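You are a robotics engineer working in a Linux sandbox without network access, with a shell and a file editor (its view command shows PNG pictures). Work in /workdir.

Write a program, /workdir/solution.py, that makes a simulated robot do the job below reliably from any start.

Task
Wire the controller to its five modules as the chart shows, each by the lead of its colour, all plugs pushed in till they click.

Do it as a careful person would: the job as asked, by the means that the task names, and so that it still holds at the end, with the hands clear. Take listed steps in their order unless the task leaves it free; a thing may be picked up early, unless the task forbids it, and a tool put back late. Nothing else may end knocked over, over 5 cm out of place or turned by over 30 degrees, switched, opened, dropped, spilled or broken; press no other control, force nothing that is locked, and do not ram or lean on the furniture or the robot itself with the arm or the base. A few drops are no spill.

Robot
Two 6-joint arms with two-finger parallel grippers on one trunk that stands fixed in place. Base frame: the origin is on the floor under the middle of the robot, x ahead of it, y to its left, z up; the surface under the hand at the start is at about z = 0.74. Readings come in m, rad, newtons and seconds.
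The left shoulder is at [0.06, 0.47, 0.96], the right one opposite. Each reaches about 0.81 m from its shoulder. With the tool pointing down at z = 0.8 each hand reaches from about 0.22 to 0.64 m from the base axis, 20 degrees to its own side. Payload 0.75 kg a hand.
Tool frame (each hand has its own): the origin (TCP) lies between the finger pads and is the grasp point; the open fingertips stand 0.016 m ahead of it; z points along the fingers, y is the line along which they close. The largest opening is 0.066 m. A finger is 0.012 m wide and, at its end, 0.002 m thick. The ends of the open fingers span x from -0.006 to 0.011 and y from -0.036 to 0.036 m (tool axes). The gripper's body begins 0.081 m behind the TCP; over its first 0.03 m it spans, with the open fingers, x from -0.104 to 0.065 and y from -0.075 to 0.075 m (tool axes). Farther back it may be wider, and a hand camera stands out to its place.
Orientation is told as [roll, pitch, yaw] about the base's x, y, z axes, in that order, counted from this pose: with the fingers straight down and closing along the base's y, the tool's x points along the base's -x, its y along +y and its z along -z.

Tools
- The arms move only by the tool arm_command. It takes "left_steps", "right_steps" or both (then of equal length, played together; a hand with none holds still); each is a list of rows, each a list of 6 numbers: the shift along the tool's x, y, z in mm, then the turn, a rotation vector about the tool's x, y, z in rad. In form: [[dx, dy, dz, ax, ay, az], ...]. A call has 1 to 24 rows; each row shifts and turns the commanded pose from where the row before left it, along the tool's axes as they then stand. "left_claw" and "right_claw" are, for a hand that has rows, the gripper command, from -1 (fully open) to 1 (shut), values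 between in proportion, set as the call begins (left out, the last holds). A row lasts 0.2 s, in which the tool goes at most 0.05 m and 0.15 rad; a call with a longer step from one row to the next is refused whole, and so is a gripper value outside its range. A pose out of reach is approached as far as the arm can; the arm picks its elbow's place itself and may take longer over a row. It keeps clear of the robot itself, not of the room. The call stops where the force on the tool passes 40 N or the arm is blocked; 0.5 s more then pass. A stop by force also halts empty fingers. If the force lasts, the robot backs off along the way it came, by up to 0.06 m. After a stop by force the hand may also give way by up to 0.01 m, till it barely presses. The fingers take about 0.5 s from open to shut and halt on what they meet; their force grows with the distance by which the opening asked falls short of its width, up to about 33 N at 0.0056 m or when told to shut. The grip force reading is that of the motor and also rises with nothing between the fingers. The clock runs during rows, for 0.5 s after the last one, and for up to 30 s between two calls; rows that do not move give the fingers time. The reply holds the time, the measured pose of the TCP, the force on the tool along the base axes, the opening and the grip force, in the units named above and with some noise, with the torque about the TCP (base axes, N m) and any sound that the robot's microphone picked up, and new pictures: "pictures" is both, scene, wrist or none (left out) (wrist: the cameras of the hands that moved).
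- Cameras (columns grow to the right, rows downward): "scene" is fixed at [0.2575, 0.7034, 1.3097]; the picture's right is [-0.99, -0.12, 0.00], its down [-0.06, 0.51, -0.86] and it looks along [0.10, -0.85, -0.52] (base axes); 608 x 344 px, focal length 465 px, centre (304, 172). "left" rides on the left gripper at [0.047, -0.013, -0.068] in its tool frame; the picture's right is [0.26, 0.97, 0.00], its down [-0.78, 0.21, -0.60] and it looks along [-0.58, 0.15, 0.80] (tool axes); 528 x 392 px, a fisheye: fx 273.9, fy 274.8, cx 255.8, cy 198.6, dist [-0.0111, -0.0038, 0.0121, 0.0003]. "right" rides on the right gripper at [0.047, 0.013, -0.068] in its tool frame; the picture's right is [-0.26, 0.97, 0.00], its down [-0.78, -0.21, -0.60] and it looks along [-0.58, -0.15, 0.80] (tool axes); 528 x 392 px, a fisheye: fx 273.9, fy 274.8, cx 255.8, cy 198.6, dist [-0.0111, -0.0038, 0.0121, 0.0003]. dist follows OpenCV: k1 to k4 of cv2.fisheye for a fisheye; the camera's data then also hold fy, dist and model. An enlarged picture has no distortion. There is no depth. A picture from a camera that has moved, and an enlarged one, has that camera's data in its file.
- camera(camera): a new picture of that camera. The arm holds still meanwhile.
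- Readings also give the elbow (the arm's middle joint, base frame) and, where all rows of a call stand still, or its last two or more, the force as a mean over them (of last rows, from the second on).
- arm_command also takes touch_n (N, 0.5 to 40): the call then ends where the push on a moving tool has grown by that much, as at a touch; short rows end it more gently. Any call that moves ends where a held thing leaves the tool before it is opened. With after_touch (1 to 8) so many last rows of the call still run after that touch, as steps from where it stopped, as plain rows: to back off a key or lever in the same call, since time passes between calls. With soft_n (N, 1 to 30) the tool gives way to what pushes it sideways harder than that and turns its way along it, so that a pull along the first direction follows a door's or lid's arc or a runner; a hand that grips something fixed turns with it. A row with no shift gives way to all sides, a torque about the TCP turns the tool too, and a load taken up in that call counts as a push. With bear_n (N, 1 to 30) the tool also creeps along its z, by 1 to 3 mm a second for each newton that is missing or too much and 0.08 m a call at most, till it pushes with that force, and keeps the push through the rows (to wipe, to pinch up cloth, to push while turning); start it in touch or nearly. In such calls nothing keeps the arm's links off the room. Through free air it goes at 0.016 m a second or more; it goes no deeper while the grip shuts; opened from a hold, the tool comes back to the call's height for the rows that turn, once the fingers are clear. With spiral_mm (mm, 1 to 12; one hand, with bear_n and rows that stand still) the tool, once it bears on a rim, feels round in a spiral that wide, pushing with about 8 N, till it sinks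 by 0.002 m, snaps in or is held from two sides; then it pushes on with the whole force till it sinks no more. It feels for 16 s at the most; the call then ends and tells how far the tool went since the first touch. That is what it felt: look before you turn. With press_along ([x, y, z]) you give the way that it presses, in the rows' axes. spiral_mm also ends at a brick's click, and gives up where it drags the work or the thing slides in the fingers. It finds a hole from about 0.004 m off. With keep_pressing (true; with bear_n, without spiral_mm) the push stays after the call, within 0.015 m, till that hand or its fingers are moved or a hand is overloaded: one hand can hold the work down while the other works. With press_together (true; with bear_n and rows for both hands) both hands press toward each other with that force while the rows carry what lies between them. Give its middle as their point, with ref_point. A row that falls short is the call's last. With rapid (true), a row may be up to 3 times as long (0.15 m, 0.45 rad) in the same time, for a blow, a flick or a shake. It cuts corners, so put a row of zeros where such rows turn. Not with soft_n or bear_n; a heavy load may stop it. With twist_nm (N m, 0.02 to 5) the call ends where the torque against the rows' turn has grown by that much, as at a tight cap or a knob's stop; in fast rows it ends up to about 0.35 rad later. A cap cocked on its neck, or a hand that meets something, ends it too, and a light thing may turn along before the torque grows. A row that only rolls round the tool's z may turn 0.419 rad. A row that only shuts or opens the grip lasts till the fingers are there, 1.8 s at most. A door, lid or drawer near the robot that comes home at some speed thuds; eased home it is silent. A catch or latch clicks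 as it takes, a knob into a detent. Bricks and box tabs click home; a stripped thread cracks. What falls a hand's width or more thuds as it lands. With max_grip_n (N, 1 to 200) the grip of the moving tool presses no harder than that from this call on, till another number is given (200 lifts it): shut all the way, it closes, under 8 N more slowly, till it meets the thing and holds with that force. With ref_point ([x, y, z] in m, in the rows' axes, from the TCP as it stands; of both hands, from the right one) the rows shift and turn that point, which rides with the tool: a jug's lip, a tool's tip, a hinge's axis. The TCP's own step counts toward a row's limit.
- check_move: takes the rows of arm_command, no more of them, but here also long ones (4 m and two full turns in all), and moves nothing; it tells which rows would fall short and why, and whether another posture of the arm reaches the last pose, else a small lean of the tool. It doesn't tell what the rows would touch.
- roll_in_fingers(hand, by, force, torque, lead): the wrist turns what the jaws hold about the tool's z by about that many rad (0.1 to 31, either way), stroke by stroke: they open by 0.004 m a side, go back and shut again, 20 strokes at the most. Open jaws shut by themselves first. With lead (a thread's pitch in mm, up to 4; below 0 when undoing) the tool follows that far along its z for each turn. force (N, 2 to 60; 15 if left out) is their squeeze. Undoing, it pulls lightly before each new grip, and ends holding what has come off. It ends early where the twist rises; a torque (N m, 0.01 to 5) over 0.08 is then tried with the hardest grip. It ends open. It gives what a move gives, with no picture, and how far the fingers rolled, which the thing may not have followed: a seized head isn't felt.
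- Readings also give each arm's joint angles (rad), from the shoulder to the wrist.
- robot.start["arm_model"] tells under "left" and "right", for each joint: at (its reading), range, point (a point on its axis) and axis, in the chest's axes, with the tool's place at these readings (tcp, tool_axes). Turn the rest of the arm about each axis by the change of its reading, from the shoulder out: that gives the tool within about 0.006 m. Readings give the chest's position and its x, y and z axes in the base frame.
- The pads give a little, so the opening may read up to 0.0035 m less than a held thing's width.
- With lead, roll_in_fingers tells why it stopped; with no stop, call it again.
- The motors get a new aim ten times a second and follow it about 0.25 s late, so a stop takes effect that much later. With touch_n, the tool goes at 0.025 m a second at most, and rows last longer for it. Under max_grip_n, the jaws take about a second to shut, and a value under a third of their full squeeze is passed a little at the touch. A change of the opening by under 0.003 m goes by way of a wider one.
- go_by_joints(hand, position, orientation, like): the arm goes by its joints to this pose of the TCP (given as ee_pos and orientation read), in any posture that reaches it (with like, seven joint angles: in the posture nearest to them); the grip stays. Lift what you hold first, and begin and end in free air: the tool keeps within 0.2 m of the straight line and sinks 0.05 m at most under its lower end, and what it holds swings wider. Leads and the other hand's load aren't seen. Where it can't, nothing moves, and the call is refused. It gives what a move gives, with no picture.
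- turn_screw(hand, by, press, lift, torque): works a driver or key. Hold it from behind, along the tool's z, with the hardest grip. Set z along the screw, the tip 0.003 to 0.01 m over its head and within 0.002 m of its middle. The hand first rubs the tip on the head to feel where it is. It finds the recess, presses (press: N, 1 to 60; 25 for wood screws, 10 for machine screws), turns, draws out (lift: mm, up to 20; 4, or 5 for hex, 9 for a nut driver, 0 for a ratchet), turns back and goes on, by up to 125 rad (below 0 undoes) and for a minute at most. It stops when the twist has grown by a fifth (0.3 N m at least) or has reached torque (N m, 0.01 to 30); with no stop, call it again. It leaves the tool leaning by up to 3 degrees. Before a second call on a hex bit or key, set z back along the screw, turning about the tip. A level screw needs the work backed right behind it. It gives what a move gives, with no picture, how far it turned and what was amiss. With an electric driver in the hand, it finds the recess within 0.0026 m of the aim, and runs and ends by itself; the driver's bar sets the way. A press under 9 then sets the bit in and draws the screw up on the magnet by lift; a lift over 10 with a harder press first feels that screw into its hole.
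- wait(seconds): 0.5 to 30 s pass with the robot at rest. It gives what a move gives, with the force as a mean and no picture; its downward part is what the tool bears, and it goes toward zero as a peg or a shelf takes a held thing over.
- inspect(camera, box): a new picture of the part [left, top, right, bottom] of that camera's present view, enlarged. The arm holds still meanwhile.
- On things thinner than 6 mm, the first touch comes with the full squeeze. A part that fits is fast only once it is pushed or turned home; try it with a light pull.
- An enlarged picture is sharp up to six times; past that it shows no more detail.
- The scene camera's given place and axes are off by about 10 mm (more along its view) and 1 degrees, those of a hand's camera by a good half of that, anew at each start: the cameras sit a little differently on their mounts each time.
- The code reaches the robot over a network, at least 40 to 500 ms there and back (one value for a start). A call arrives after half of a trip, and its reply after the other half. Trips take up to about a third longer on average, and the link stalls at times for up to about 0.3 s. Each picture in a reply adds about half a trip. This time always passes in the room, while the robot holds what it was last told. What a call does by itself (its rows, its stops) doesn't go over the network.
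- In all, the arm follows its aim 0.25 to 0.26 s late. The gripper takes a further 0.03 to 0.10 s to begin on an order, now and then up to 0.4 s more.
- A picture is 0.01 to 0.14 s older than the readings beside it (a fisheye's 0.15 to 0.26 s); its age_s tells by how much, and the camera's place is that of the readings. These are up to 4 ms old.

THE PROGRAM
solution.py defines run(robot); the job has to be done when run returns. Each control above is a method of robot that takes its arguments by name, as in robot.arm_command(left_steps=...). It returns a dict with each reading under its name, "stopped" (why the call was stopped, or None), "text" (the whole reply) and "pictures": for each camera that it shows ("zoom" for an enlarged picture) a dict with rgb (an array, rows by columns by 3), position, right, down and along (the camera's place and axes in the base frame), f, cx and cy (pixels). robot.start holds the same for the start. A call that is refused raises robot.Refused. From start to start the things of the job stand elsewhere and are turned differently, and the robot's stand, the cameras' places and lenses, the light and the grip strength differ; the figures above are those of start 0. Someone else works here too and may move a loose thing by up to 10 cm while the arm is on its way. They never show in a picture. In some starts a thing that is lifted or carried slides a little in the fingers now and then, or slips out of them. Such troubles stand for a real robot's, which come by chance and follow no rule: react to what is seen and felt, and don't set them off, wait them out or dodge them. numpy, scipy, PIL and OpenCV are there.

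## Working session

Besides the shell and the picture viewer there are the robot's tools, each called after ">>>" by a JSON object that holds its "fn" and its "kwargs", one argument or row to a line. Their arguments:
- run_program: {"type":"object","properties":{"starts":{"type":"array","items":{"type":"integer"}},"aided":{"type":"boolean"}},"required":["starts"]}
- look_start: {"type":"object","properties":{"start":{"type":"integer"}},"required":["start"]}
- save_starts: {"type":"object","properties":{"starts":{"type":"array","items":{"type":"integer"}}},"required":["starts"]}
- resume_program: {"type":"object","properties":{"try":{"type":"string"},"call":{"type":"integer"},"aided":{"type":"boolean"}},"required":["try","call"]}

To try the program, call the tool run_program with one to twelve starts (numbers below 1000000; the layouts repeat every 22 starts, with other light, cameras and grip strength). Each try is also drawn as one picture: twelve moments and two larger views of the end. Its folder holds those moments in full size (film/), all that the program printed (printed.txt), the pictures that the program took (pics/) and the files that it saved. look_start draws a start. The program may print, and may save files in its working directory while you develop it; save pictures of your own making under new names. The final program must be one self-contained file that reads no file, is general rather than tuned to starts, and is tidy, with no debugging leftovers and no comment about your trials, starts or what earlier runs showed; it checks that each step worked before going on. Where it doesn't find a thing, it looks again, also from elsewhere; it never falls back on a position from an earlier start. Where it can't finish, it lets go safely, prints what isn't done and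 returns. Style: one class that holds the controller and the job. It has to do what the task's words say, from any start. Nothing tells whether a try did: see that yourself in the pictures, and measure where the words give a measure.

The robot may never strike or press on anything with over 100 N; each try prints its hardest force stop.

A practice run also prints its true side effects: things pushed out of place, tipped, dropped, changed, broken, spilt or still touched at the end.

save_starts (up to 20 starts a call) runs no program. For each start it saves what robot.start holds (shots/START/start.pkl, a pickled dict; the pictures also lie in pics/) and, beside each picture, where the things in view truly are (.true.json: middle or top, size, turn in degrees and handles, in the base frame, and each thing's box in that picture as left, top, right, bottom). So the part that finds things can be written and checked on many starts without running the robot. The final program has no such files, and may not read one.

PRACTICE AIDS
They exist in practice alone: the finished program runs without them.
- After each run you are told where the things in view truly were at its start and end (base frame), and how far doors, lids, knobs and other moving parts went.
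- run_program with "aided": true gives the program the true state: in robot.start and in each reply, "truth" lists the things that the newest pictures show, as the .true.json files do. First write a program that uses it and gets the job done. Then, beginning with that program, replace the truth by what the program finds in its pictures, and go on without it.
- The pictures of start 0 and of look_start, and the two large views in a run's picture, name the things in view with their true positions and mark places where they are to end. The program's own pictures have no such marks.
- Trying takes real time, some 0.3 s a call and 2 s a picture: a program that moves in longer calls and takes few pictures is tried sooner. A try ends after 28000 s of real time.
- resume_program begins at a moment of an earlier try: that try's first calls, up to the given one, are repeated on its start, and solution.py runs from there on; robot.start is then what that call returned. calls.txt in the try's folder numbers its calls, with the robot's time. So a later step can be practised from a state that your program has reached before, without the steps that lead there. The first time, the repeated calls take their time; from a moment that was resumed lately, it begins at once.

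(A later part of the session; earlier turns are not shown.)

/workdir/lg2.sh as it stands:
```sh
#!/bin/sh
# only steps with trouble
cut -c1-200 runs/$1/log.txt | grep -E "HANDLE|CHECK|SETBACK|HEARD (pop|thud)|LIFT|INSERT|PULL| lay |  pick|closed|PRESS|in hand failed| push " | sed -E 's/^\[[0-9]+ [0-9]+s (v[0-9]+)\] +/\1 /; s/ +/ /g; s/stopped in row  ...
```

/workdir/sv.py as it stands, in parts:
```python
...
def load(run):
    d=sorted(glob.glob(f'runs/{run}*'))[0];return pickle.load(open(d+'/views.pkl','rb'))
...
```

>>> {"fn": "run_program", "kwargs": {
  "starts": [110,112,114,121,124,127,129,130,111,118,115,117]
}}

```text
start 110: the program ran to its end; ended at 1222 s after 623 calls; force stops 0; side effects: none; picture: runs/030_start110/film.png
truly, at the start (base frame, m): green lead middle [0.272, 0.11, 0.743]; green plug middle [0.382, 0.143, 0.747], turned -87.0 degrees; green plug middle [0.385, 0.089, 0.747], turned -87.0 degrees; white lead middle [0.28, -0.12, 0.745]; white plug middle [0.392, -0.094, 0.747], turned -86.0 degrees; white plug middle [0.391, -0.147, 0.747], turned -91.0 degrees; black lead middle [0.352, -0.089, 0.744]; black plug middle [0.465, -0.058, 0.747], turned -87.0 degrees; black plug middle [0.463, -0.114, 0.747], turned -88.0 degrees; yellow lead middle [0.37, 0.191, 0.743]; yellow plug middle [0.478, 0.167, 0.747], turned -109.0 degrees; yellow plug middle [0.461, 0.115, 0.747], turned -109.0 degrees; red lead middle [0.333, -0.039, 0.744]; red plug middle [0.411, 0.046, 0.747], turned -58.0 degrees; red plug middle [0.441, 0.0, 0.747], turned -57.0 degrees; top cover middle [0.433, -0.355, 0.747], turned -90.0 degrees
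truly, at the end (base frame, m): green lead middle [0.405, 0.164, 0.768]; green plug middle [0.507, 0.079, 0.781], turned 92.0 degrees; green plug middle [0.508, 0.255, 0.781], turned -90.0 degrees; white lead middle [0.399, 0.153, 0.761]; white plug middle [0.507, 0.12, 0.781], turned 95.0 degrees; white plug middle [0.507, 0.19, 0.781], turned 89.0 degrees; black lead middle [0.399, -0.078, 0.769]; black plug middle [0.508, -0.108, 0.782], turned -90.0 degrees; black plug middle [0.507, -0.039, 0.781], turned 84.0 degrees; yellow lead middle [0.413, -0.056, 0.763]; yellow plug middle [0.508, 0.039, 0.782], turned -88.0 degrees; yellow plug middle [0.508, -0.17, 0.782], turned -90.0 degrees; red lead middle [0.415, -0.117, 0.76]; red plug middle [0.508, 0.0, 0.781], turned -90.0 degrees; red plug middle [0.508, -0.232, 0.782], turned -90.0 degrees; divider disc middle [0.348, -0.38, 0.747], turned -90.0 degrees
All ten plugs have clicked in.
seated 10 {'snap': 10, 'pop': 0} setbacks 0 1594s

start 112: the program ran to its end; ended at 931 s after 582 calls; force stops 0; side effects: none; picture: runs/030_start112/film.png
truly, at the start (base frame, m): green lead middle [0.264, 0.183, 0.743]; green plug middle [0.379, 0.187, 0.747], turned -102.0 degrees; green plug middle [0.368, 0.134, 0.747], turned -102.0 degrees; white lead middle [0.302, -0.094, 0.743]; white plug middle [0.386, -0.015, 0.747], turned -60.0 degrees; white plug middle [0.413, -0.063, 0.747], turned -60.0 degrees; black lead middle [0.38, -0.191, 0.743]; black plug middle [0.492, -0.165, 0.747], turned -91.0 degrees; black plug middle [0.492, -0.22, 0.747], turned -91.0 degrees; yellow lead middle [0.379, 0.315, 0.743]; yellow plug middle [0.492, 0.294, 0.747], turned -115.0 degrees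; yellow plug middle [0.47, 0.244, 0.747], turned -115.0 degrees; red lead middle [0.345, 0.047, 0.743]; red plug middle [0.46, 0.059, 0.747], turned -98.0 degrees; red plug middle [0.452, 0.005, 0.747], turned -98.0 degrees; divider disc middle [0.348, -0.33, 0.747], turned -90.0 degrees
truly, at the end (base frame, m): green lead middle [0.407, 0.212, 0.767]; green plug middle [0.507, 0.129, 0.781], turned 93.0 degrees; green plug middle [0.508, 0.305, 0.782], turned -90.0 degrees; white lead middle [0.4, 0.208, 0.759]; white plug middle [0.508, 0.24, 0.782], turned -90.0 degrees; white plug middle [0.508, 0.17, 0.782], turned -89.0 degrees; black lead middle [0.4, -0.035, 0.759]; black plug middle [0.508, 0.01, 0.782], turned -89.0 degrees; black plug middle [0.508, -0.058, 0.782], turned -90.0 degrees; yellow lead middle [0.409, -0.015, 0.764]; yellow plug middle [0.507, 0.089, 0.781], turned -89.0 degrees; yellow plug middle [0.508, -0.12, 0.782], turned -91.0 degrees; red lead middle [0.416, -0.066, 0.762]; red plug middle [0.508, -0.182, 0.782], turned 92.0 degrees; red plug middle [0.508, 0.05, 0.782], turned -90.0 degrees; lamp core middle [0.343, -0.405, 0.752], turned -90.0 degrees
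All ten plugs have clicked in.
seated 10 {'snap': 10, 'pop': 0} setbacks 0 1214s

start 114: the program ran to its end; ended at 957 s after 606 calls; force stops 0; side effects: none; picture: runs/030_start114/film.png
truly, at the start (base frame, m): green lead middle [0.307, 0.135, 0.744]; green plug middle [0.422, 0.151, 0.747], turned -97.0 degrees; green plug middle [0.415, 0.097, 0.747], turned -95.0 degrees; white lead middle [0.282, -0.124, 0.743]; white plug middle [0.39, -0.09, 0.747], turned -84.0 degrees; white plug middle [0.395, -0.142, 0.747], turned -92.0 degrees; black lead middle [0.308, -0.193, 0.744]; black plug middle [0.422, -0.196, 0.747], turned -104.0 degrees; black plug middle [0.407, -0.25, 0.747], turned -107.0 degrees; yellow lead middle [0.352, 0.277, 0.743]; yellow plug middle [0.466, 0.293, 0.747], turned -96.0 degrees; yellow plug middle [0.46, 0.239, 0.747], turned -96.0 degrees; red lead middle [0.318, 0.067, 0.744]; red plug middle [0.424, 0.039, 0.747], turned -118.0 degrees; red plug middle [0.407, -0.014, 0.747], turned -122.0 degrees; top cover middle [0.433, -0.355, 0.747], turned -90.0 degrees
truly, at the end (base frame, m): green lead middle [0.406, 0.169, 0.76]; green plug middle [0.508, 0.255, 0.782], turned -90.0 degrees; green plug middle [0.508, 0.08, 0.782], turned -90.0 degrees; white lead middle [0.403, 0.16, 0.771]; white plug middle [0.507, 0.12, 0.781], turned -82.0 degrees; white plug middle [0.507, 0.19, 0.781], turned -88.0 degrees; black lead middle [0.402, -0.085, 0.759]; black plug middle [0.507, -0.04, 0.781], turned -91.0 degrees; black plug middle [0.508, -0.108, 0.782], turned -90.0 degrees; yellow lead middle [0.411, -0.065, 0.762]; yellow plug middle [0.508, 0.04, 0.781], turned -90.0 degrees;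 yellow plug middle [0.508, -0.17, 0.782], turned -90.0 degrees; red lead middle [0.414, -0.116, 0.764]; red plug middle [0.508, 0.0, 0.782], turned -90.0 degrees; red plug middle [0.508, -0.232, 0.781], turned -91.0 degrees; divider disc middle [0.348, -0.38, 0.747], turned -90.0 degrees
All ten plugs have clicked in.
seated 10 {'snap': 10, 'pop': 0} setbacks 0 1262s

start 121: the program ran to its end; ended at 1374 s after 792 calls; force stops 0; side effects: none; picture: runs/030_start121/film.png
truly, at the start (base frame, m): green lead middle [0.294, 0.148, 0.743]; green plug middle [0.408, 0.139, 0.747], turned -108.0 degrees; green plug middle [0.391, 0.087, 0.747], turned -108.0 degrees; white lead middle [0.273, -0.134, 0.743]; white plug middle [0.376, -0.082, 0.747], turned -76.0 degrees; white plug middle [0.387, -0.134, 0.747], turned -81.0 degrees; black lead middle [0.261, -0.2, 0.744]; black plug middle [0.372, -0.184, 0.747], turned -93.0 degrees; black plug middle [0.372, -0.24, 0.747], turned -98.0 degrees; yellow lead middle [0.319, 0.242, 0.743]; yellow plug middle [0.43, 0.27, 0.747], turned -90.0 degrees; yellow plug middle [0.43, 0.216, 0.747], turned -90.0 degrees; red lead middle [0.295, -0.013, 0.743]; red plug middle [0.397, 0.039, 0.747], turned -77.0 degrees; red plug middle [0.41, -0.014, 0.747], turned -77.0 degrees; divider disc middle [0.298, -0.38, 0.747], turned -90.0 degrees
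truly, at the end (base frame, m): green lead middle [0.359, 0.162, 0.765]; green plug middle [0.458, 0.08, 0.782], turned 91.0 degrees; green plug middle [0.458, 0.255, 0.781], turned -88.0 degrees; white lead middle [0.354, 0.159, 0.764]; white plug middle [0.457, 0.189, 0.781], turned -95.0 degrees; white plug middle [0.458, 0.12, 0.782], turned 87.0 degrees; black lead middle [0.351, -0.086, 0.758]; black plug middle [0.458, -0.04, 0.781], turned -90.0 degrees; black plug middle [0.458, -0.108, 0.782], turned -90.0 degrees; yellow lead middle [0.36, -0.066, 0.766]; yellow plug middle [0.458, -0.17, 0.782], turned 90.0 degrees; yellow plug middle [0.458, 0.04, 0.782], turned -89.0 degrees; red lead middle [0.368, -0.112, 0.769]; red plug middle [0.458, 0.0, 0.782], turned -90.0 degrees; red plug middle [0.458, -0.232, 0.782], turned -90.0 degrees; divider disc middle [0.298, -0.38, 0.747], turned -90.0 degrees
truly, parts that move: door lever turns from 0 (shut) to 40 (open) degrees: -0 at the start, -0 to -0 on the way, -0 at the end
All ten plugs have clicked in.
seated 10 {'snap': 10, 'pop': 0} setbacks 3 1730s

start 124: the program ran to its end; ended at 925 s after 570 calls; force stops 0; side effects: none; picture: runs/030_start124/film.png
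truly, at the start (base frame, m): green lead middle [0.294, 0.223, 0.743]; green plug middle [0.407, 0.201, 0.747], turned -115.0 degrees; green plug middle [0.384, 0.152, 0.747], turned -115.0 degrees; white lead middle [0.289, -0.08, 0.743]; white plug middle [0.395, -0.037, 0.747], turned -82.0 degrees; white plug middle [0.403, -0.091, 0.747], turned -82.0 degrees; black lead middle [0.28, -0.165, 0.743]; black plug middle [0.389, -0.129, 0.747], turned -85.0 degrees; black plug middle [0.393, -0.183, 0.747], turned -85.0 degrees; yellow lead middle [0.318, 0.373, 0.739]; yellow plug middle [0.426, 0.333, 0.747], turned -125.0 degrees; yellow plug middle [0.395, 0.289, 0.747], turned -125.0 degrees; red lead middle [0.355, 0.123, 0.743]; red plug middle [0.471, 0.104, 0.747], turned -122.0 degrees; red plug middle [0.443, 0.058, 0.747], turned -122.0 degrees; top cover middle [0.433, -0.305, 0.747], turned -90.0 degrees
truly, at the end (base frame, m): green lead middle [0.406, 0.218, 0.759]; green plug middle [0.507, 0.305, 0.781], turned -90.0 degrees; green plug middle [0.508, 0.13, 0.782], turned -89.0 degrees; white lead middle [0.399, 0.209, 0.759]; white plug middle [0.507, 0.24, 0.781], turned -90.0 degrees; white plug middle [0.507, 0.17, 0.781], turned -89.0 degrees; black lead middle [0.4, -0.033, 0.758]; black plug middle [0.508, 0.01, 0.782], turned -89.0 degrees; black plug middle [0.508, -0.057, 0.781], turned -91.0 degrees; yellow lead middle [0.409, -0.016, 0.766]; yellow plug middle [0.507, 0.09, 0.781], turned -90.0 degrees; yellow plug middle [0.508, -0.119, 0.781], turned -91.0 degrees; red lead middle [0.418, -0.068, 0.767]; red plug middle [0.508, -0.181, 0.781], turned 97.0 degrees; red plug middle [0.508, 0.05, 0.782], turned -89.0 degrees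; lamp core middle [0.343, -0.405, 0.752], turned -90.0 degrees
All ten plugs have clicked in.
seated 10 {'snap': 10, 'pop': 0} setbacks 0 1215s

start 127: the program ran to its end; ended at 1401 s after 713 calls; force stops 0; side effects: none; picture: runs/030_start127/film.png
truly, at the start (base frame, m): green lead middle [0.289, 0.084, 0.744]; green plug middle [0.401, 0.104, 0.748], turned -88.0 degrees; green plug middle [0.4, 0.052, 0.747], turned -93.0 degrees; white lead middle [0.308, -0.139, 0.743]; white plug middle [0.418, -0.107, 0.747], turned -87.0 degrees; white plug middle [0.421, -0.161, 0.747], turned -87.0 degrees; black lead middle [0.332, -0.305, 0.743]; black plug middle [0.439, -0.263, 0.747], turned -82.0 degrees; black plug middle [0.446, -0.316, 0.747], turned -82.0 degrees; yellow lead middle [0.336, 0.144, 0.743]; yellow plug middle [0.416, 0.226, 0.747], turned -59.0 degrees; yellow plug middle [0.445, 0.179, 0.747], turned -59.0 degrees; red lead middle [0.304, -0.016, 0.743]; red plug middle [0.416, 0.011, 0.747], turned -90.0 degrees; red plug middle [0.416, -0.043, 0.747], turned -90.0 degrees; divider disc middle [0.348, -0.43, 0.747], turned -90.0 degrees
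truly, at the end (base frame, m): green lead middle [0.406, 0.118, 0.76]; green plug middle [0.508, 0.205, 0.782], turned -89.0 degrees; green plug middle [0.508, 0.03, 0.782], turned -89.0 degrees; white lead middle [0.4, 0.108, 0.767]; white plug middle [0.508, 0.07, 0.782], turned 90.0 degrees; white plug middle [0.508, 0.14, 0.782], turned 90.0 degrees; black lead middle [0.406, -0.126, 0.758]; black plug middle [0.507, -0.157, 0.781], turned -93.0 degrees; black plug middle [0.508, -0.09, 0.782], turned -90.0 degrees; yellow lead middle [0.41, -0.115, 0.763]; yellow plug middle [0.507, -0.011, 0.782], turned -87.0 degrees; yellow plug middle [0.508, -0.219, 0.781], turned -90.0 degrees; red lead middle [0.42, -0.161, 0.765]; red plug middle [0.507, -0.049, 0.781], turned -91.0 degrees; red plug middle [0.508, -0.282, 0.782], turned 90.0 degrees; divider disc middle [0.348, -0.43, 0.747], turned -90.0 degrees
All ten plugs have clicked in.
seated 10 {'snap': 10, 'pop': 0} setbacks 2 1710s

start 129: the program ran to its end; ended at 1726 s after 926 calls; force stops 0; side effects: none; picture: runs/030_start129/film.png
truly, at the start (base frame, m): green lead middle [0.297, 0.035, 0.743]; green plug middle [0.396, 0.092, 0.747], turned -74.0 degrees; green plug middle [0.412, 0.04, 0.747], turned -74.0 degrees; white lead middle [0.31, -0.136, 0.743]; white plug middle [0.422, -0.106, 0.747], turned -87.0 degrees; white plug middle [0.421, -0.143, 0.747], turned -79.0 degrees; black lead middle [0.379, -0.219, 0.743]; black plug middle [0.486, -0.26, 0.747], turned -125.0 degrees; black plug middle [0.456, -0.305, 0.747], turned -124.0 degrees; yellow lead middle [0.382, 0.136, 0.743]; yellow plug middle [0.488, 0.128, 0.747], turned -96.0 degrees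; yellow plug middle [0.483, 0.074, 0.747], turned -96.0 degrees; red lead middle [0.306, -0.037, 0.743]; red plug middle [0.416, -0.004, 0.747], turned -87.0 degrees; red plug middle [0.419, -0.058, 0.747], turned -87.0 degrees; divider disc middle [0.348, -0.43, 0.747], turned -90.0 degrees
truly, at the end (base frame, m): green lead middle [0.408, 0.115, 0.762]; green plug middle [0.508, 0.03, 0.782], turned 91.0 degrees; green plug middle [0.508, 0.205, 0.782], turned -90.0 degrees; white lead middle [0.401, 0.104, 0.764]; white plug middle [0.508, 0.07, 0.782], turned -90.0 degrees; white plug middle [0.508, 0.14, 0.782], turned -90.0 degrees; black lead middle [0.401, -0.136, 0.758]; black plug middle [0.508, -0.09, 0.782], turned -91.0 degrees; black plug middle [0.508, -0.158, 0.782], turned -90.0 degrees; yellow lead middle [0.415, -0.12, 0.765]; yellow plug middle [0.508, -0.22, 0.782], turned 91.0 degrees; yellow plug middle [0.508, -0.01, 0.782], turned -90.0 degrees; red lead middle [0.415, -0.165, 0.763]; red plug middle [0.508, -0.05, 0.782], turned -91.0 degrees; red plug middle [0.508, -0.282, 0.782], turned -90.0 degrees; divider disc middle [0.348, -0.43, 0.747], turned -90.0 degrees
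All ten plugs have clicked in.
seated 10 {'snap': 13, 'pop': 3} setbacks 4 2098s

start 130: the program ran to its end; ended at 967 s after 592 calls; force stops 0; side effects: none; picture: runs/030_start130/film.png
truly, at the start (base frame, m): green lead middle [0.282, 0.155, 0.743]; green plug middle [0.393, 0.185, 0.747], turned -88.0 degrees; green plug middle [0.394, 0.131, 0.747], turned -88.0 degrees; white lead middle [0.314, -0.015, 0.743]; white plug middle [0.428, -0.002, 0.747], turned -97.0 degrees; white plug middle [0.421, -0.056, 0.747], turned -97.0 degrees; black lead middle [0.255, -0.116, 0.743]; black plug middle [0.368, -0.093, 0.747], turned -92.0 degrees; black plug middle [0.366, -0.147, 0.747], turned -92.0 degrees; yellow lead middle [0.312, 0.322, 0.743]; yellow plug middle [0.425, 0.303, 0.747], turned -114.0 degrees; yellow plug middle [0.404, 0.253, 0.747], turned -114.0 degrees; red lead middle [0.32, 0.059, 0.743]; red plug middle [0.429, 0.095, 0.747], turned -85.0 degrees; red plug middle [0.433, 0.041, 0.747], turned -85.0 degrees; top cover middle [0.433, -0.305, 0.747], turned -90.0 degrees
truly, at the end (base frame, m): green lead middle [0.408, 0.209, 0.769]; green plug middle [0.507, 0.129, 0.781], turned 92.0 degrees; green plug middle [0.507, 0.305, 0.781], turned -90.0 degrees; white lead middle [0.399, 0.199, 0.765]; white plug middle [0.508, 0.17, 0.781], turned 91.0 degrees; white plug middle [0.507, 0.24, 0.781], turned -90.0 degrees; black lead middle [0.403, -0.04, 0.756]; black plug middle [0.508, 0.01, 0.781], turned -89.0 degrees; black plug middle [0.508, -0.058, 0.782], turned -90.0 degrees; yellow lead middle [0.41, -0.016, 0.765]; yellow plug middle [0.508, 0.09, 0.782], turned -89.0 degrees; yellow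 plug middle [0.508, -0.12, 0.782], turned -90.0 degrees; red lead middle [0.415, -0.066, 0.762]; red plug middle [0.508, 0.05, 0.782], turned -89.0 degrees; red plug middle [0.508, -0.182, 0.782], turned -91.0 degrees; lamp core middle [0.343, -0.405, 0.752], turned -90.0 degrees
All ten plugs have clicked in.
seated 10 {'snap': 10, 'pop': 0} setbacks 1 1282s

start 111: the program ran to its end; ended at 1079 s after 674 calls; force stops 0; side effects: none; picture: runs/030_start111/film.png
truly, at the start (base frame, m): green lead middle [0.325, 0.248, 0.743]; green plug middle [0.442, 0.253, 0.747], turned -107.0 degrees; green plug middle [0.427, 0.201, 0.747], turned -107.0 degrees; white lead middle [0.341, 0.014, 0.743]; white plug middle [0.452, 0.044, 0.747], turned -89.0 degrees; white plug middle [0.453, -0.01, 0.747], turned -89.0 degrees; black lead middle [0.378, -0.131, 0.743]; black plug middle [0.466, -0.056, 0.747], turned -63.0 degrees; black plug middle [0.49, -0.104, 0.747], turned -63.0 degrees; yellow lead middle [0.27, 0.353, 0.743]; yellow plug middle [0.384, 0.333, 0.747], turned -114.0 degrees; yellow plug middle [0.362, 0.283, 0.747], turned -114.0 degrees; red lead middle [0.359, 0.168, 0.743]; red plug middle [0.472, 0.145, 0.747], turned -115.0 degrees; red plug middle [0.449, 0.096, 0.747], turned -115.0 degrees; top cover middle [0.433, -0.255, 0.747], turned -90.0 degrees
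truly, at the end (base frame, m): green lead middle [0.409, 0.267, 0.767]; green plug middle [0.508, 0.18, 0.782], turned 91.0 degrees; green plug middle [0.508, 0.355, 0.782], turned -90.0 degrees; white lead middle [0.398, 0.248, 0.766]; white plug middle [0.508, 0.29, 0.781], turned -89.0 degrees; white plug middle [0.508, 0.22, 0.782], turned -89.0 degrees; black lead middle [0.406, 0.024, 0.759]; black plug middle [0.508, -0.008, 0.782], turned -90.0 degrees; black plug middle [0.508, 0.06, 0.782], turned -90.0 degrees; yellow lead middle [0.413, 0.041, 0.77]; yellow plug middle [0.508, 0.14, 0.782], turned -89.0 degrees; yellow plug middle [0.508, -0.07, 0.782], turned -90.0 degrees; red lead middle [0.421, -0.016, 0.761]; red plug middle [0.508, -0.132, 0.782], turned 90.0 degrees; red plug middle [0.508, 0.1, 0.781], turned -89.0 degrees; lamp core middle [0.343, -0.355, 0.752], turned -90.0 degrees
All ten plugs have clicked in.
seated 10 {'snap': 10, 'pop': 0} setbacks 2 1448s

start 118: the program ran to its end; ended at 1009 s after 615 calls; force stops 0; side effects: none; picture: runs/030_start118/film.png
truly, at the start (base frame, m): green lead middle [0.278, 0.063, 0.743]; green plug middle [0.391, 0.084, 0.747], turned -93.0 degrees; green plug middle [0.388, 0.03, 0.747], turned -93.0 degrees; white lead middle [0.317, -0.172, 0.743]; white plug middle [0.425, -0.132, 0.747], turned -84.0 degrees; white plug middle [0.431, -0.186, 0.747], turned -84.0 degrees; black lead middle [0.306, -0.27, 0.743]; black plug middle [0.42, -0.266, 0.747], turned -102.0 degrees; black plug middle [0.41, -0.319, 0.747], turned -102.0 degrees; yellow lead middle [0.287, 0.229, 0.743]; yellow plug middle [0.402, 0.222, 0.747], turned -107.0 degrees; yellow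 plug middle [0.386, 0.17, 0.747], turned -107.0 degrees; red lead middle [0.364, -0.05, 0.743]; red plug middle [0.47, -0.005, 0.747], turned -81.0 degrees; red plug middle [0.478, -0.059, 0.747], turned -81.0 degrees; top cover middle [0.433, -0.405, 0.747], turned -90.0 degrees
truly, at the end (base frame, m): green lead middle [0.408, 0.114, 0.766]; green plug middle [0.508, 0.03, 0.782], turned 91.0 degrees; green plug middle [0.508, 0.205, 0.782], turned -90.0 degrees; white lead middle [0.401, 0.108, 0.769]; white plug middle [0.508, 0.07, 0.782], turned 91.0 degrees; white plug middle [0.508, 0.14, 0.782], turned 91.0 degrees; black lead middle [0.406, -0.134, 0.76]; black plug middle [0.508, -0.158, 0.782], turned -90.0 degrees; black plug middle [0.508, -0.09, 0.781], turned -89.0 degrees; yellow lead middle [0.412, -0.12, 0.772]; yellow plug middle [0.508, -0.22, 0.782], turned 95.0 degrees; yellow plug middle [0.508, -0.01, 0.781], turned -91.0 degrees; red lead middle [0.414, -0.165, 0.762]; red plug middle [0.507, -0.05, 0.781], turned -91.0 degrees; red plug middle [0.508, -0.282, 0.781], turned -91.0 degrees; divider disc middle [0.348, -0.43, 0.747], turned -90.0 degrees
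All ten plugs have clicked in.
seated 10 {'snap': 10, 'pop': 0} setbacks 0 1353s

start 115: the program ran to its end; ended at 1607 s after 933 calls; force stops 0; side effects: none; picture: runs/030_start115/film.png
truly, at the start (base frame, m): green lead middle [0.364, 0.194, 0.743]; green plug middle [0.478, 0.178, 0.747], turned -112.0 degrees; green plug middle [0.458, 0.128, 0.747], turned -112.0 degrees; white lead middle [0.328, -0.056, 0.745]; white plug middle [0.432, -0.006, 0.747], turned -78.0 degrees; white plug middle [0.443, -0.059, 0.747], turned -80.0 degrees; black lead middle [0.398, -0.094, 0.743]; black plug middle [0.503, -0.141, 0.747], turned -128.0 degrees; black plug middle [0.47, -0.184, 0.747], turned -128.0 degrees; yellow lead middle [0.321, 0.292, 0.743]; yellow plug middle [0.434, 0.314, 0.747], turned -93.0 degrees; yellow plug middle [0.431, 0.26, 0.747], turned -93.0 degrees; red lead middle [0.357, 0.066, 0.743]; red plug middle [0.471, 0.086, 0.747], turned -94.0 degrees; red plug middle [0.467, 0.032, 0.747], turned -94.0 degrees; top cover middle [0.433, -0.305, 0.747], turned -90.0 degrees
truly, at the end (base frame, m): green lead middle [0.413, 0.191, 0.763]; green plug middle [0.507, 0.304, 0.781], turned -89.0 degrees; green plug middle [0.508, 0.13, 0.782], turned -90.0 degrees; white lead middle [0.431, 0.156, 0.771]; white plug middle [0.507, 0.24, 0.781], turned 46.0 degrees; white plug middle [0.507, 0.17, 0.781], turned -86.0 degrees; black lead middle [0.4, -0.026, 0.758]; black plug middle [0.507, 0.01, 0.781], turned -92.0 degrees; black plug middle [0.508, -0.058, 0.782], turned -91.0 degrees; yellow lead middle [0.427, 0.003, 0.77]; yellow plug middle [0.508, -0.12, 0.782], turned 92.0 degrees; yellow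 plug middle [0.508, 0.091, 0.782], turned -92.0 degrees; red lead middle [0.418, -0.068, 0.764]; red plug middle [0.507, -0.181, 0.781], turned -108.0 degrees; red plug middle [0.507, 0.05, 0.781], turned -90.0 degrees; lamp core middle [0.343, -0.405, 0.752], turned -90.0 degrees
All ten plugs have clicked in.
seated 10 {'snap': 12, 'pop': 2} setbacks 8 2134s

start 117: the program ran to its end; ended at 1034 s after 595 calls; force stops 0; side effects: none; picture: runs/030_start117/film.png
truly, at the start (base frame, m): green lead middle [0.358, 0.079, 0.743]; green plug middle [0.455, 0.142, 0.747], turned -71.0 degrees; green plug middle [0.473, 0.091, 0.747], turned -71.0 degrees; white lead middle [0.353, -0.097, 0.743]; white plug middle [0.466, -0.071, 0.747], turned -88.0 degrees; white plug middle [0.463, -0.119, 0.747], turned -97.0 degrees; black lead middle [0.345, -0.156, 0.744]; black plug middle [0.455, -0.189, 0.747], turned -114.0 degrees; black plug middle [0.43, -0.231, 0.747], turned -120.0 degrees; yellow lead middle [0.296, 0.163, 0.743]; yellow plug middle [0.369, 0.252, 0.747], turned -53.0 degrees; yellow plug middle [0.401, 0.208, 0.747], turned -53.0 degrees; red lead middle [0.328, -0.008, 0.743]; red plug middle [0.439, -0.037, 0.747], turned -91.0 degrees; divider disc middle [0.348, -0.38, 0.747], turned -90.0 degrees; top cover middle [0.433, -0.355, 0.747], turned -90.0 degrees
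truly, at the end (base frame, m): green lead middle [0.406, 0.167, 0.759]; green plug middle [0.507, 0.255, 0.781], turned -89.0 degrees; green plug middle [0.507, 0.079, 0.781], turned -88.0 degrees; white lead middle [0.399, 0.156, 0.763]; white plug middle [0.507, 0.12, 0.781], turned 90.0 degrees; white plug middle [0.507, 0.19, 0.781], turned 91.0 degrees; black lead middle [0.401, -0.087, 0.758]; black plug middle [0.508, -0.04, 0.782], turned -90.0 degrees; black plug middle [0.508, -0.108, 0.781], turned -91.0 degrees; yellow lead middle [0.41, -0.065, 0.762]; yellow plug middle [0.508, 0.039, 0.781], turned -89.0 degrees; yellow plug middle [0.508, -0.17, 0.782], turned -90.0 degrees; red lead middle [0.414, -0.118, 0.764]; red plug middle [0.508, -0.001, 0.782], turned -89.0 degrees; red plug middle [0.507, -0.232, 0.781], turned -91.0 degrees; divider disc middle [0.348, -0.38, 0.747], turned -90.0 degrees
All ten plugs have clicked in.
seated 10 {'snap': 10, 'pop': 0} setbacks 0 1311s
```

```bash
cd /workdir && cp -r src src_030 && cat runs/030_start*/log.txt | grep SETBACK | sed 's/.*SETBACK//' | sort | uniq -c | sort -rn; grep -h SHORT runs/030_start*/log.txt | sed 's/^\[[^]]*\]//' | cut -c1-60 | sort | uniq -c; grep -c SHORT runs/030_start*/log.txt | tr '\n' ' '; ./lg2.sh 030_start129; ./lg2.sh 030_start115
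```

```text
      7  the plug has swivelled in the fingers
      5  the plug is not where it was seen
      3  the plug is out of reach
      2  the plug does not sit in the fingers as it should
      1  the socket is not in sight
      1  the plug is not under the fingers
      1  the fingers did not close on the plug alone
runs/030_start110/log.txt:0 runs/030_start111/log.txt:0 runs/030_start112/log.txt:0 runs/030_start114/log.txt:0 runs/030_start115/log.txt:0 runs/030_start117/log.txt:0 runs/030_start118/log.txt:0 runs/030_start121/log.txt:0 runs/030_start124/log.txt:0 runs/030_start127/log.txt:0 runs/030_start129/log.txt:0 runs/030_start130/log.txt:0 v85 yellow (-35,84;-1) 2 s 0 pick left 28 (-40,85;-6) LIFT (-130,-20;0) v88 HEARD pop, pop INSERT OUT1 -24...........
v102 CHECK lost {'SENSOR', 'IN 1'} strays []
v147 white (-75,52;-10) 1 s 0 v148 SETBACK the plug is not where it was seen
v152 white (-78,88,20 yaw 70 p44) 1 s 1 v153 SETBACK the plug is not where it was seen
v157 white (-92,75,25 yaw 67 p60) 1 s 2 PULL v158 SETBACK the plug is not where it was seen
v162 white (-70,51;-11) 1 s 3 v163 SETBACK the plug is not where it was seen
v177 CHECK lost set() strays [('white', np.float64(-0.7))]
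v177 unplug white (-14,150,40 yaw 1) pick left 20 (-14,150,40 yaw 1) v178 HEARD pop lay (-110,120;0)

v91 green (-46,88;-22) 2 s 0 pick left 20 (-45,88;-22) LIFT (-130,40;0) v94 HEARD pop, pop INSERT BUTTON 0 in hand failed [0, 0, 1, 0, 0, 0] 0.0023 v96 SETBACK the plug does not sit in the fingers as it should
v106 CHECK lost {'SENSOR', 'IN 1'} strays []
v120 green (-76,-36;-29) 1 s 0 v122 SETBACK the plug is out of reach
v126 green (-75,-53;-20) 1 s 1 pick left 28 (-71,-61,11 yaw -19 p17) v128 SETBACK the plug is not under the fingers
v132 green (-88,-41,15 yaw -49 p31) 1 s 2 PULL closed 0.0062
v149 white (-186,115;114) 2 s 0 pick left 20 (-186,114,10 yaw 118) closed 0.0016 v151 SETBACK the fingers did not close on the plug alone
v155 white (-194,111,10 yaw 123 p18) 2 s 1 v156 SETBACK the plug is out of reach
v160 white (-174,131,10 yaw 105 p17) 2 s 2 PULL closed 0.002
v165 white (-152,92;117) 2 s 3 pick left 28 (-151,92,9 yaw 116) LIFT (-130,10;0) INSERT SENSOR 0 in hand failed [11, 5, 11, 11, 7, 15] 0.0133 v170 SETBACK the plug does not sit in the fingers as it should lay (-100,120;0)
v184 white (-107,-64,6 yaw -110) 1 s 0 v185 SETBACK the plug is not where it was seen
v189 white (-114,-74,23 yaw -46 p66) 1 s 1 PULL v189 SETBACK the plug is out of reach
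v193 white (-111,-104;-52) 1 s 2 PULL closed 0.0027
```

View /workdir/runs/030_start115/film.png

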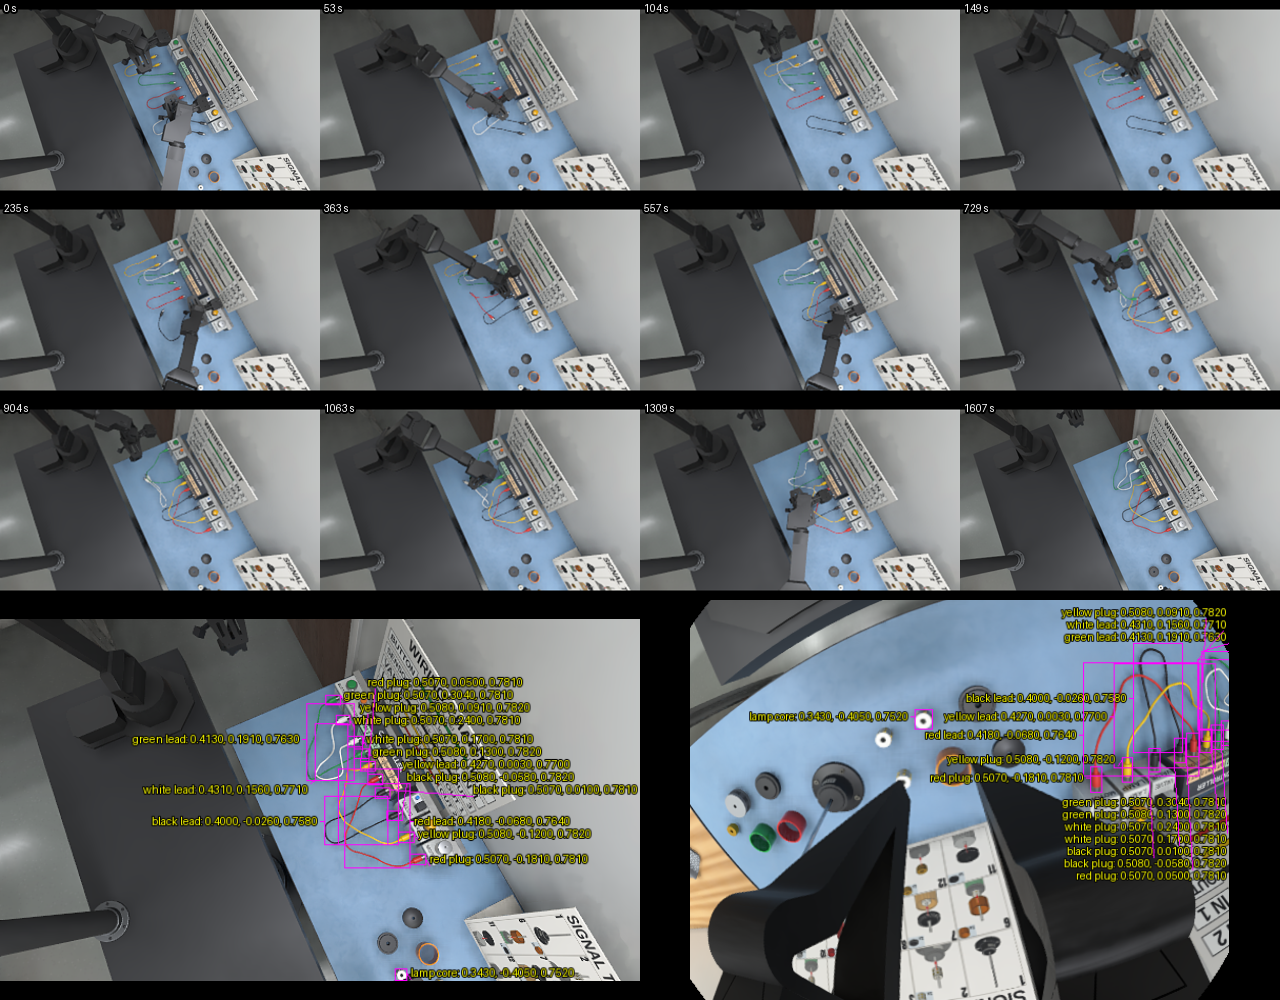

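```bash
cd /workdir && for r in 111 121 127 130; do echo == $r; ./lg2.sh 030_start$r; done; grep -h -B7 "swivelled" runs/030_start*/log.txt | grep -E "pick|held|swiv" | cut -c1-170
```

```text
== 111
v84 red (-141,-181;-49) 1 s 0 pick right 20 (-140,-182;-48) INSERT MOTOR 0 v90 SETBACK the plug has swivelled in the fingers lay (-130,-280;0)
v104 yellow (-139,193;-23) 2 s 0 pick left 16 (-139,194;-23) LIFT (-200,-170;0) INSERT OUT1 0............
v116 yellow (-181,-175;-68) 1 s 0 pick right 20 (-182,-175;-68) INSERT LAMP 0 v121 SETBACK the plug has swivelled in the fingers lay (-140,-240;0)

== 121
v82 red (-132,-110;-15) 1 s 0 pick right 20 (-132,-111;-14) INSERT MOTOR 0 v88 SETBACK the plug has swivelled in the fingers lay (-130,-270;0)
v122 green (-81,47;-18) 2 s 0 pick left 20 (-81,48;-18) LIFT (-130,40;0) INSERT BUTTON 0 v127 SETBACK the plug has swivelled in the fingers lay (-130,220;0)
v131 green (-125,214;40) 2 s 1 pick left 20 (-125,214;40) LIFT (-140,90;0) INSERT BUTTON 0 v136 SETBACK the plug has swivelled in the fingers lay (-80,190;0)
v140 green (-81,188;2) 2 s 2 PULL closed 0.0067

== 127
v79 red (-105,-32;0) 2 s 0 pick right 20 (-107,-32;-0) LIFT (-140,-40;0) INSERT MOTOR 0 v84 SETBACK the plug has swivelled in the fingers lay (-130,-270;0)
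v88 red (-132,-47;49) 2 s 1 pick right 20 (-133,-48,9 yaw 48) LIFT (-130,-90;0) INSERT MOTOR 0 v96 SETBACK the socket is not in sight lay (-100,-210;15)
v121 red (-124,-102;-16) 2 s 2 PULL closed 0.0047 v122 HEARD thud

== 130
v81 yellow (-132,-123;-43) 1 s 0 pick right 20 (-136,-123,14 yaw -40 p-13) INSERT LAMP 0 v86 SETBACK the plug has swivelled in the fingers lay (-100,-170;0)

[343 569s v87]    held [-1.7  0.1 14.7] tilt 20.3 [35, 35, 35, 35, 23, 17]
[347 574s v89]    line tip [-19.5   2.6  -0.1] corr [-0.1 -0.6 -1.8] hole 12 43 held [-1.6  0.1 14.5] 20 29
[352 580s v90] SETBACK the plug has swivelled in the fingers
[486 792s v119]    held [-3.5  0.  12.2] tilt 18.7 [33, 34, 12, 8, 13, 28]
[490 797s v121] SETBACK the plug has swivelled in the fingers
[341 605s v85]    held [-2.   0.1 14.6] tilt 21.0 [35, 35, 35, 36, 23, 14]
[345 610s v87]    line tip [-18.9   1.6  -2.6] corr [ 0.8 -0.1 -2.8] hole 12 40 held [-1.9  0.1 14.5] 21 28
[349 616s v88] SETBACK the plug has swivelled in the fingers
[499 860s v125]    held [-2.2 -0.  13.4] tilt 19.3 [32, 32, 32, 32, 14, 28]
[513 889s v127] SETBACK the plug has swivelled in the fingers
[541 946s v134]    held [-1.9 -0.  13.8] tilt 19.8 [26, 28, 26, 28, 12, 28]
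[555 975s v136] SETBACK the plug has swivelled in the fingers
[318 625s v82]    held [-1.4  0.3 15.3] tilt 19.7 [29, 29, 29, 29, 14, 15]
[332 656s v84] SETBACK the plug has swivelled in the fingers
[325 552s v84]    held [-1.4  0.6 14.8] tilt 35.4 [9, 6, 9, 5, 15, 6]
[329 556s v86] SETBACK the plug has swivelled in the fingers
```

```bash
cd /workdir && cat mv.py | head -30; python3 mv.py 030_start111:89,90,119,121 030_start121:87,88,125,127,136 030_start127:84,94,96 030_start130:83,84,86 5 0.6
```

```text
# python3 mv.py 024_start81:81,82 024_start82:82,83 [cols] [scale]
import sys,mont,numpy as np
from sv import *
ims,tags=[],[];rest=[a for a in sys.argv[1:] if ':' not in a]
for a in sys.argv[1:]:
    if ':' not in a: continue
    run,ns=a.split(':');V=pickle.load(open(f'runs/{run}/views.pkl','rb'))[0]
    for t in ns.split(','):
        b=t.split('-')
        for n in range(int(b[0]),int(b[-1])+1): ims.append(np.ascontiguousarray(draw(V[n-1])[::-1,::-1]));tags.append(run[9:]+' '+V[n-1].tag)
mont.mont(ims,'tmp/m.png',int(rest[0]) if rest else 5,float(rest[1]) if rest[1:] else 0.55,tags)
```

View /workdir/tmp/m.png

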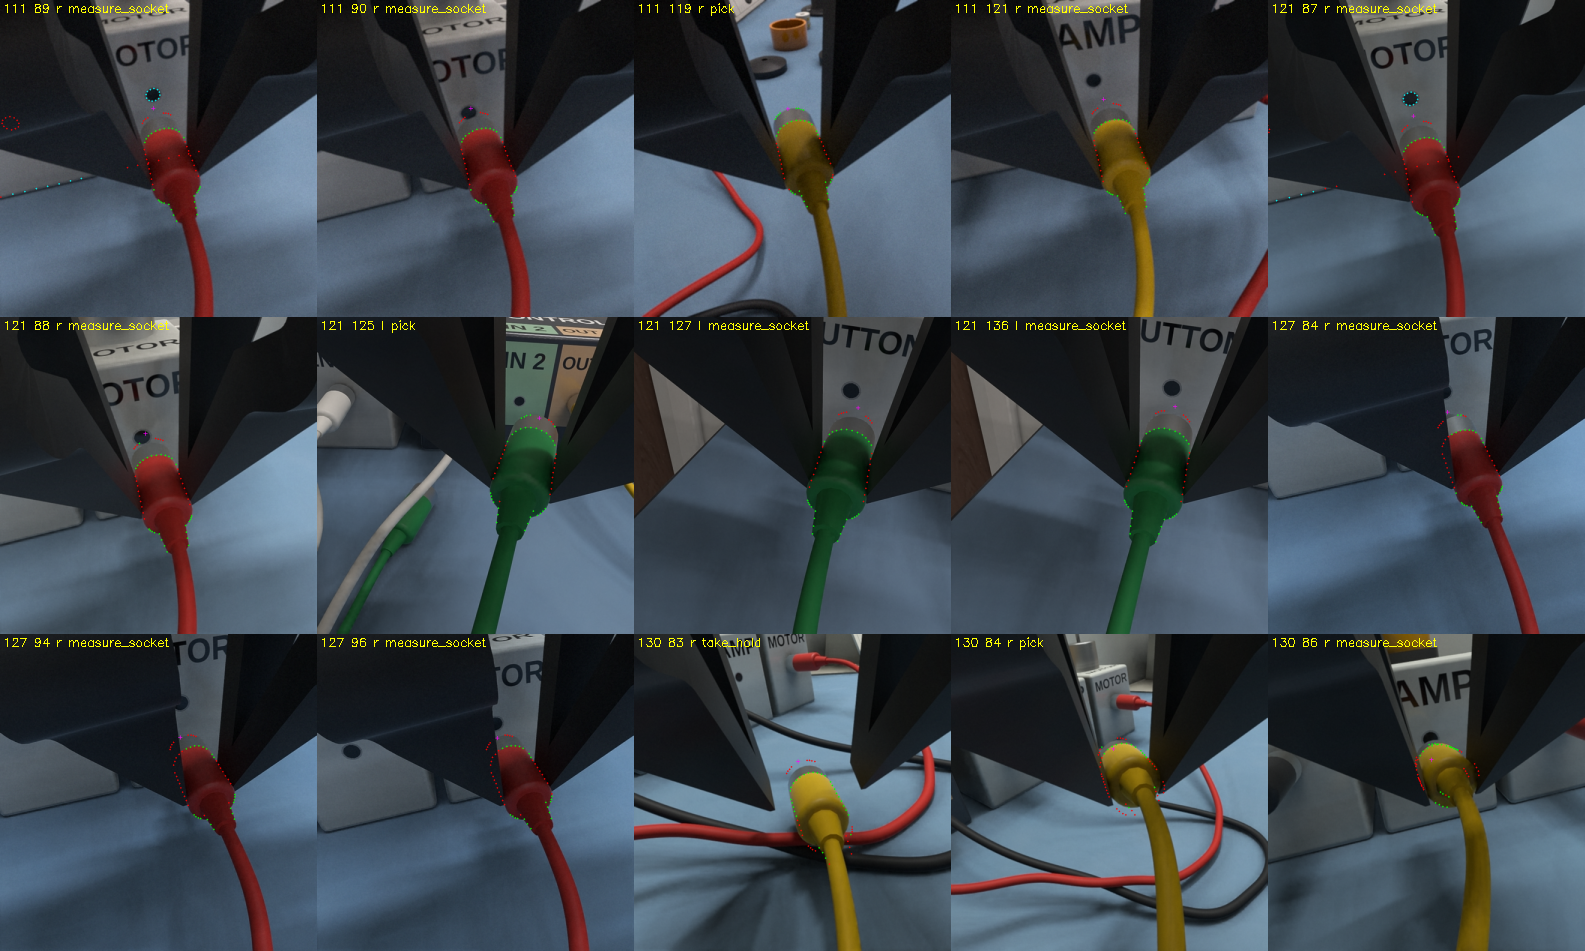

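```bash
cd /workdir && cat > t55.py <<'EOF'
import pickle,numpy as np,glob
from core import *
np.set_printoptions(precision=1,suppress=True,linewidth=190)
n=0
for f in sorted(glob.glob('runs/030_*/views.pkl')+glob.glob('runs/028_*/views.pkl')):
    V,A=pickle.load(open(f,'rb'))
    for i,v in enumerate(V):
        if v.tag.split()[-1] in('measure_socket','pick','look_at_grip') and len(v.notes)>=6 and all(x[0]=='plug' for x in v.notes[:6]):
            N=v.notes[:6];h=[int(x[2]) for x in N];n+=1
            H=[v.mount@inv(x[4])@x[1] for x in N];t=[round(np.degrees(np.arcsin(a[2,0]))) for a in H]
            k=int(np.argmax(np.array(h)+[2,0,0,0,0,0]))
            if abs(t[k]-t[0])>4 or norm(H[k][:3,3]-H[0][:3,3])>0.002: print(f[5:8],f[14:-10],v.tag[:12],h,t,'k',k,H[0][[0,2],3]*1000,H[k][[0,2],3]*1000)
print(n)
EOF
python3 t55.py
```

```text
028 100 86 l measure [26, 26, 26, 26, 23, 29] [19, 18, 20, 18, 30, 7] k 5 [-1.3 14.1] [-2.4 15.7]
028 100 108 l measur [25, 25, 25, 16, 12, 28] [18, 17, 19, 19, 33, 6] k 5 [-2.5 10.4] [-3.7 12.1]
028 102 43 l pick [13, 12, 11, 11, 18, 12] [20, 20, 20, 19, 34, 6] k 4 [-2.3 13.6] [-2.2 12.3]
028 102 46 l measure [16, 18, 17, 9, 21, 12] [34, 33, 34, 34, 46, 20] k 4 [-2.8 12. ] [-3.5 11.5]
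028 102 130 l measur [24, 25, 24, 17, 12, 28] [14, 13, 14, 17, 30, 5] k 5 [-1.6 13. ] [-3.  14.6]
028 102 155 l pick [11, 11, 10, 7, 17, 7] [28, 29, 28, 27, 41, 14] k 4 [-1.3 15.4] [-1.5 14.4]
028 106 111 r measur [21, 21, 15, 24, 15, 12] [21, 20, 21, 20, 34, 7] k 3 [-3.3 13.2] [-4.2 16.2]
028 106 112 r measur [21, 21, 20, 27, 15, 13] [21, 21, 20, 21, 35, 7] k 3 [-4.3 17.2] [-5.2 19.2]
028 88 31 l look_at [3, 3, 4, 6, 4, 3] [21, 20, 20, 20, 35, 6] k 3 [-0.6 14.1] [ 0.3 18.3]
028 88 84 l look_at [4, 6, 7, 7, 5, 7] [20, 20, 20, 20, 35, 6] k 2 [-3.8 12.9] [ 1.7 12. ]
028 90 125 r pick [15, 6, 12, 3, 20, 8] [17, 16, 16, 16, 29, 2] k 4 [-0.5 11.5] [-0.9 11.6]
028 90 127 r measur [19, 15, 22, 14, 21, 17] [27, 28, 29, 29, 42, 16] k 2 [ 0.1 10.3] [1.6 8.4]
028 90 203 l look_a [4, 2, 11, 18, 6, 15] [16, 16, 17, 16, 31, 2] k 3 [-0.1 14.8] [ 1.2 19.9]
028 93 15 l measure [28, 28, 27, 29, 23, 31] [20, 19, 21, 19, 35, 9] k 5 [ 1.2 16.5] [-0.2 18.3]
028 93 36 r measure [26, 26, 26, 20, 13, 29] [16, 16, 17, 19, 33, 7] k 5 [ 0.  11.4] [-1.2 13.1]
028 95 72 r measure [13, 16, 12, 17, 17, 13] [21, 21, 21, 20, 33, 7] k 3 [-4.7 11.9] [-8.  15.6]
028 97 65 r pick [10, 10, 10, 5, 24, 10] [8, 8, 8, 8, 23, -6] k 4 [-1.6 11.6] [-1.2 10.8]
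028 99 182 r pick [13, 14, 10, 13, 21, 11] [20, 23, 21, 20, 35, 6] k 4 [ 0.4 15.1] [ 0.5 13.8]
030 111 90 r measure [26, 26, 26, 26, 14, 29] [20, 19, 21, 18, 34, 8] k 5 [-1.6 14.5] [-3.3 16.8]
030 111 121 r measur [23, 23, 23, 25, 12, 28] [18, 17, 19, 16, 31, 7] k 5 [-3.5 11.9] [-5.3 14.3]
030 115 170 l look_a [11, 5, 11, 11, 7, 15] [27, 28, 28, 29, 42, 13] k 5 [-2.2 13.8] [-4.  14.3]
030 121 88 r measure [26, 27, 26, 27, 19, 29] [21, 20, 22, 19, 35, 9] k 5 [-1.9 14.5] [-3.6 17. ]
030 121 127 l measur [25, 26, 25, 26, 13, 28] [20, 19, 21, 18, 33, 7] k 5 [-1.7 13.8] [-3.7 16.4]
030 121 136 l measur [25, 25, 25, 14, 12, 28] [19, 18, 20, 20, 34, 7] k 5 [-1.3 12.7] [-3.2 15.2]
030 127 84 r measure [25, 14, 25, 16, 15, 28] [15, 18, 16, 20, 34, 8] k 5 [-0.9 14. ] [-1.9 15.2]
030 129 90 l measure [21, 22, 21, 23, 11, 24] [29, 28, 30, 27, 43, 17] k 5 [-0.8 15.6] [-2.8 16.9]
030 130 84 r pick [9, 6, 9, 5, 15, 6] [20, 20, 20, 20, 35, 6] k 4 [-0.3 14. ] [-1.4 14.8]
030 130 86 r measure [15, 19, 15, 9, 25, 11] [36, 38, 36, 35, 46, 22] k 4 [-1.3 14.6] [-1.3 13.8]
962
```

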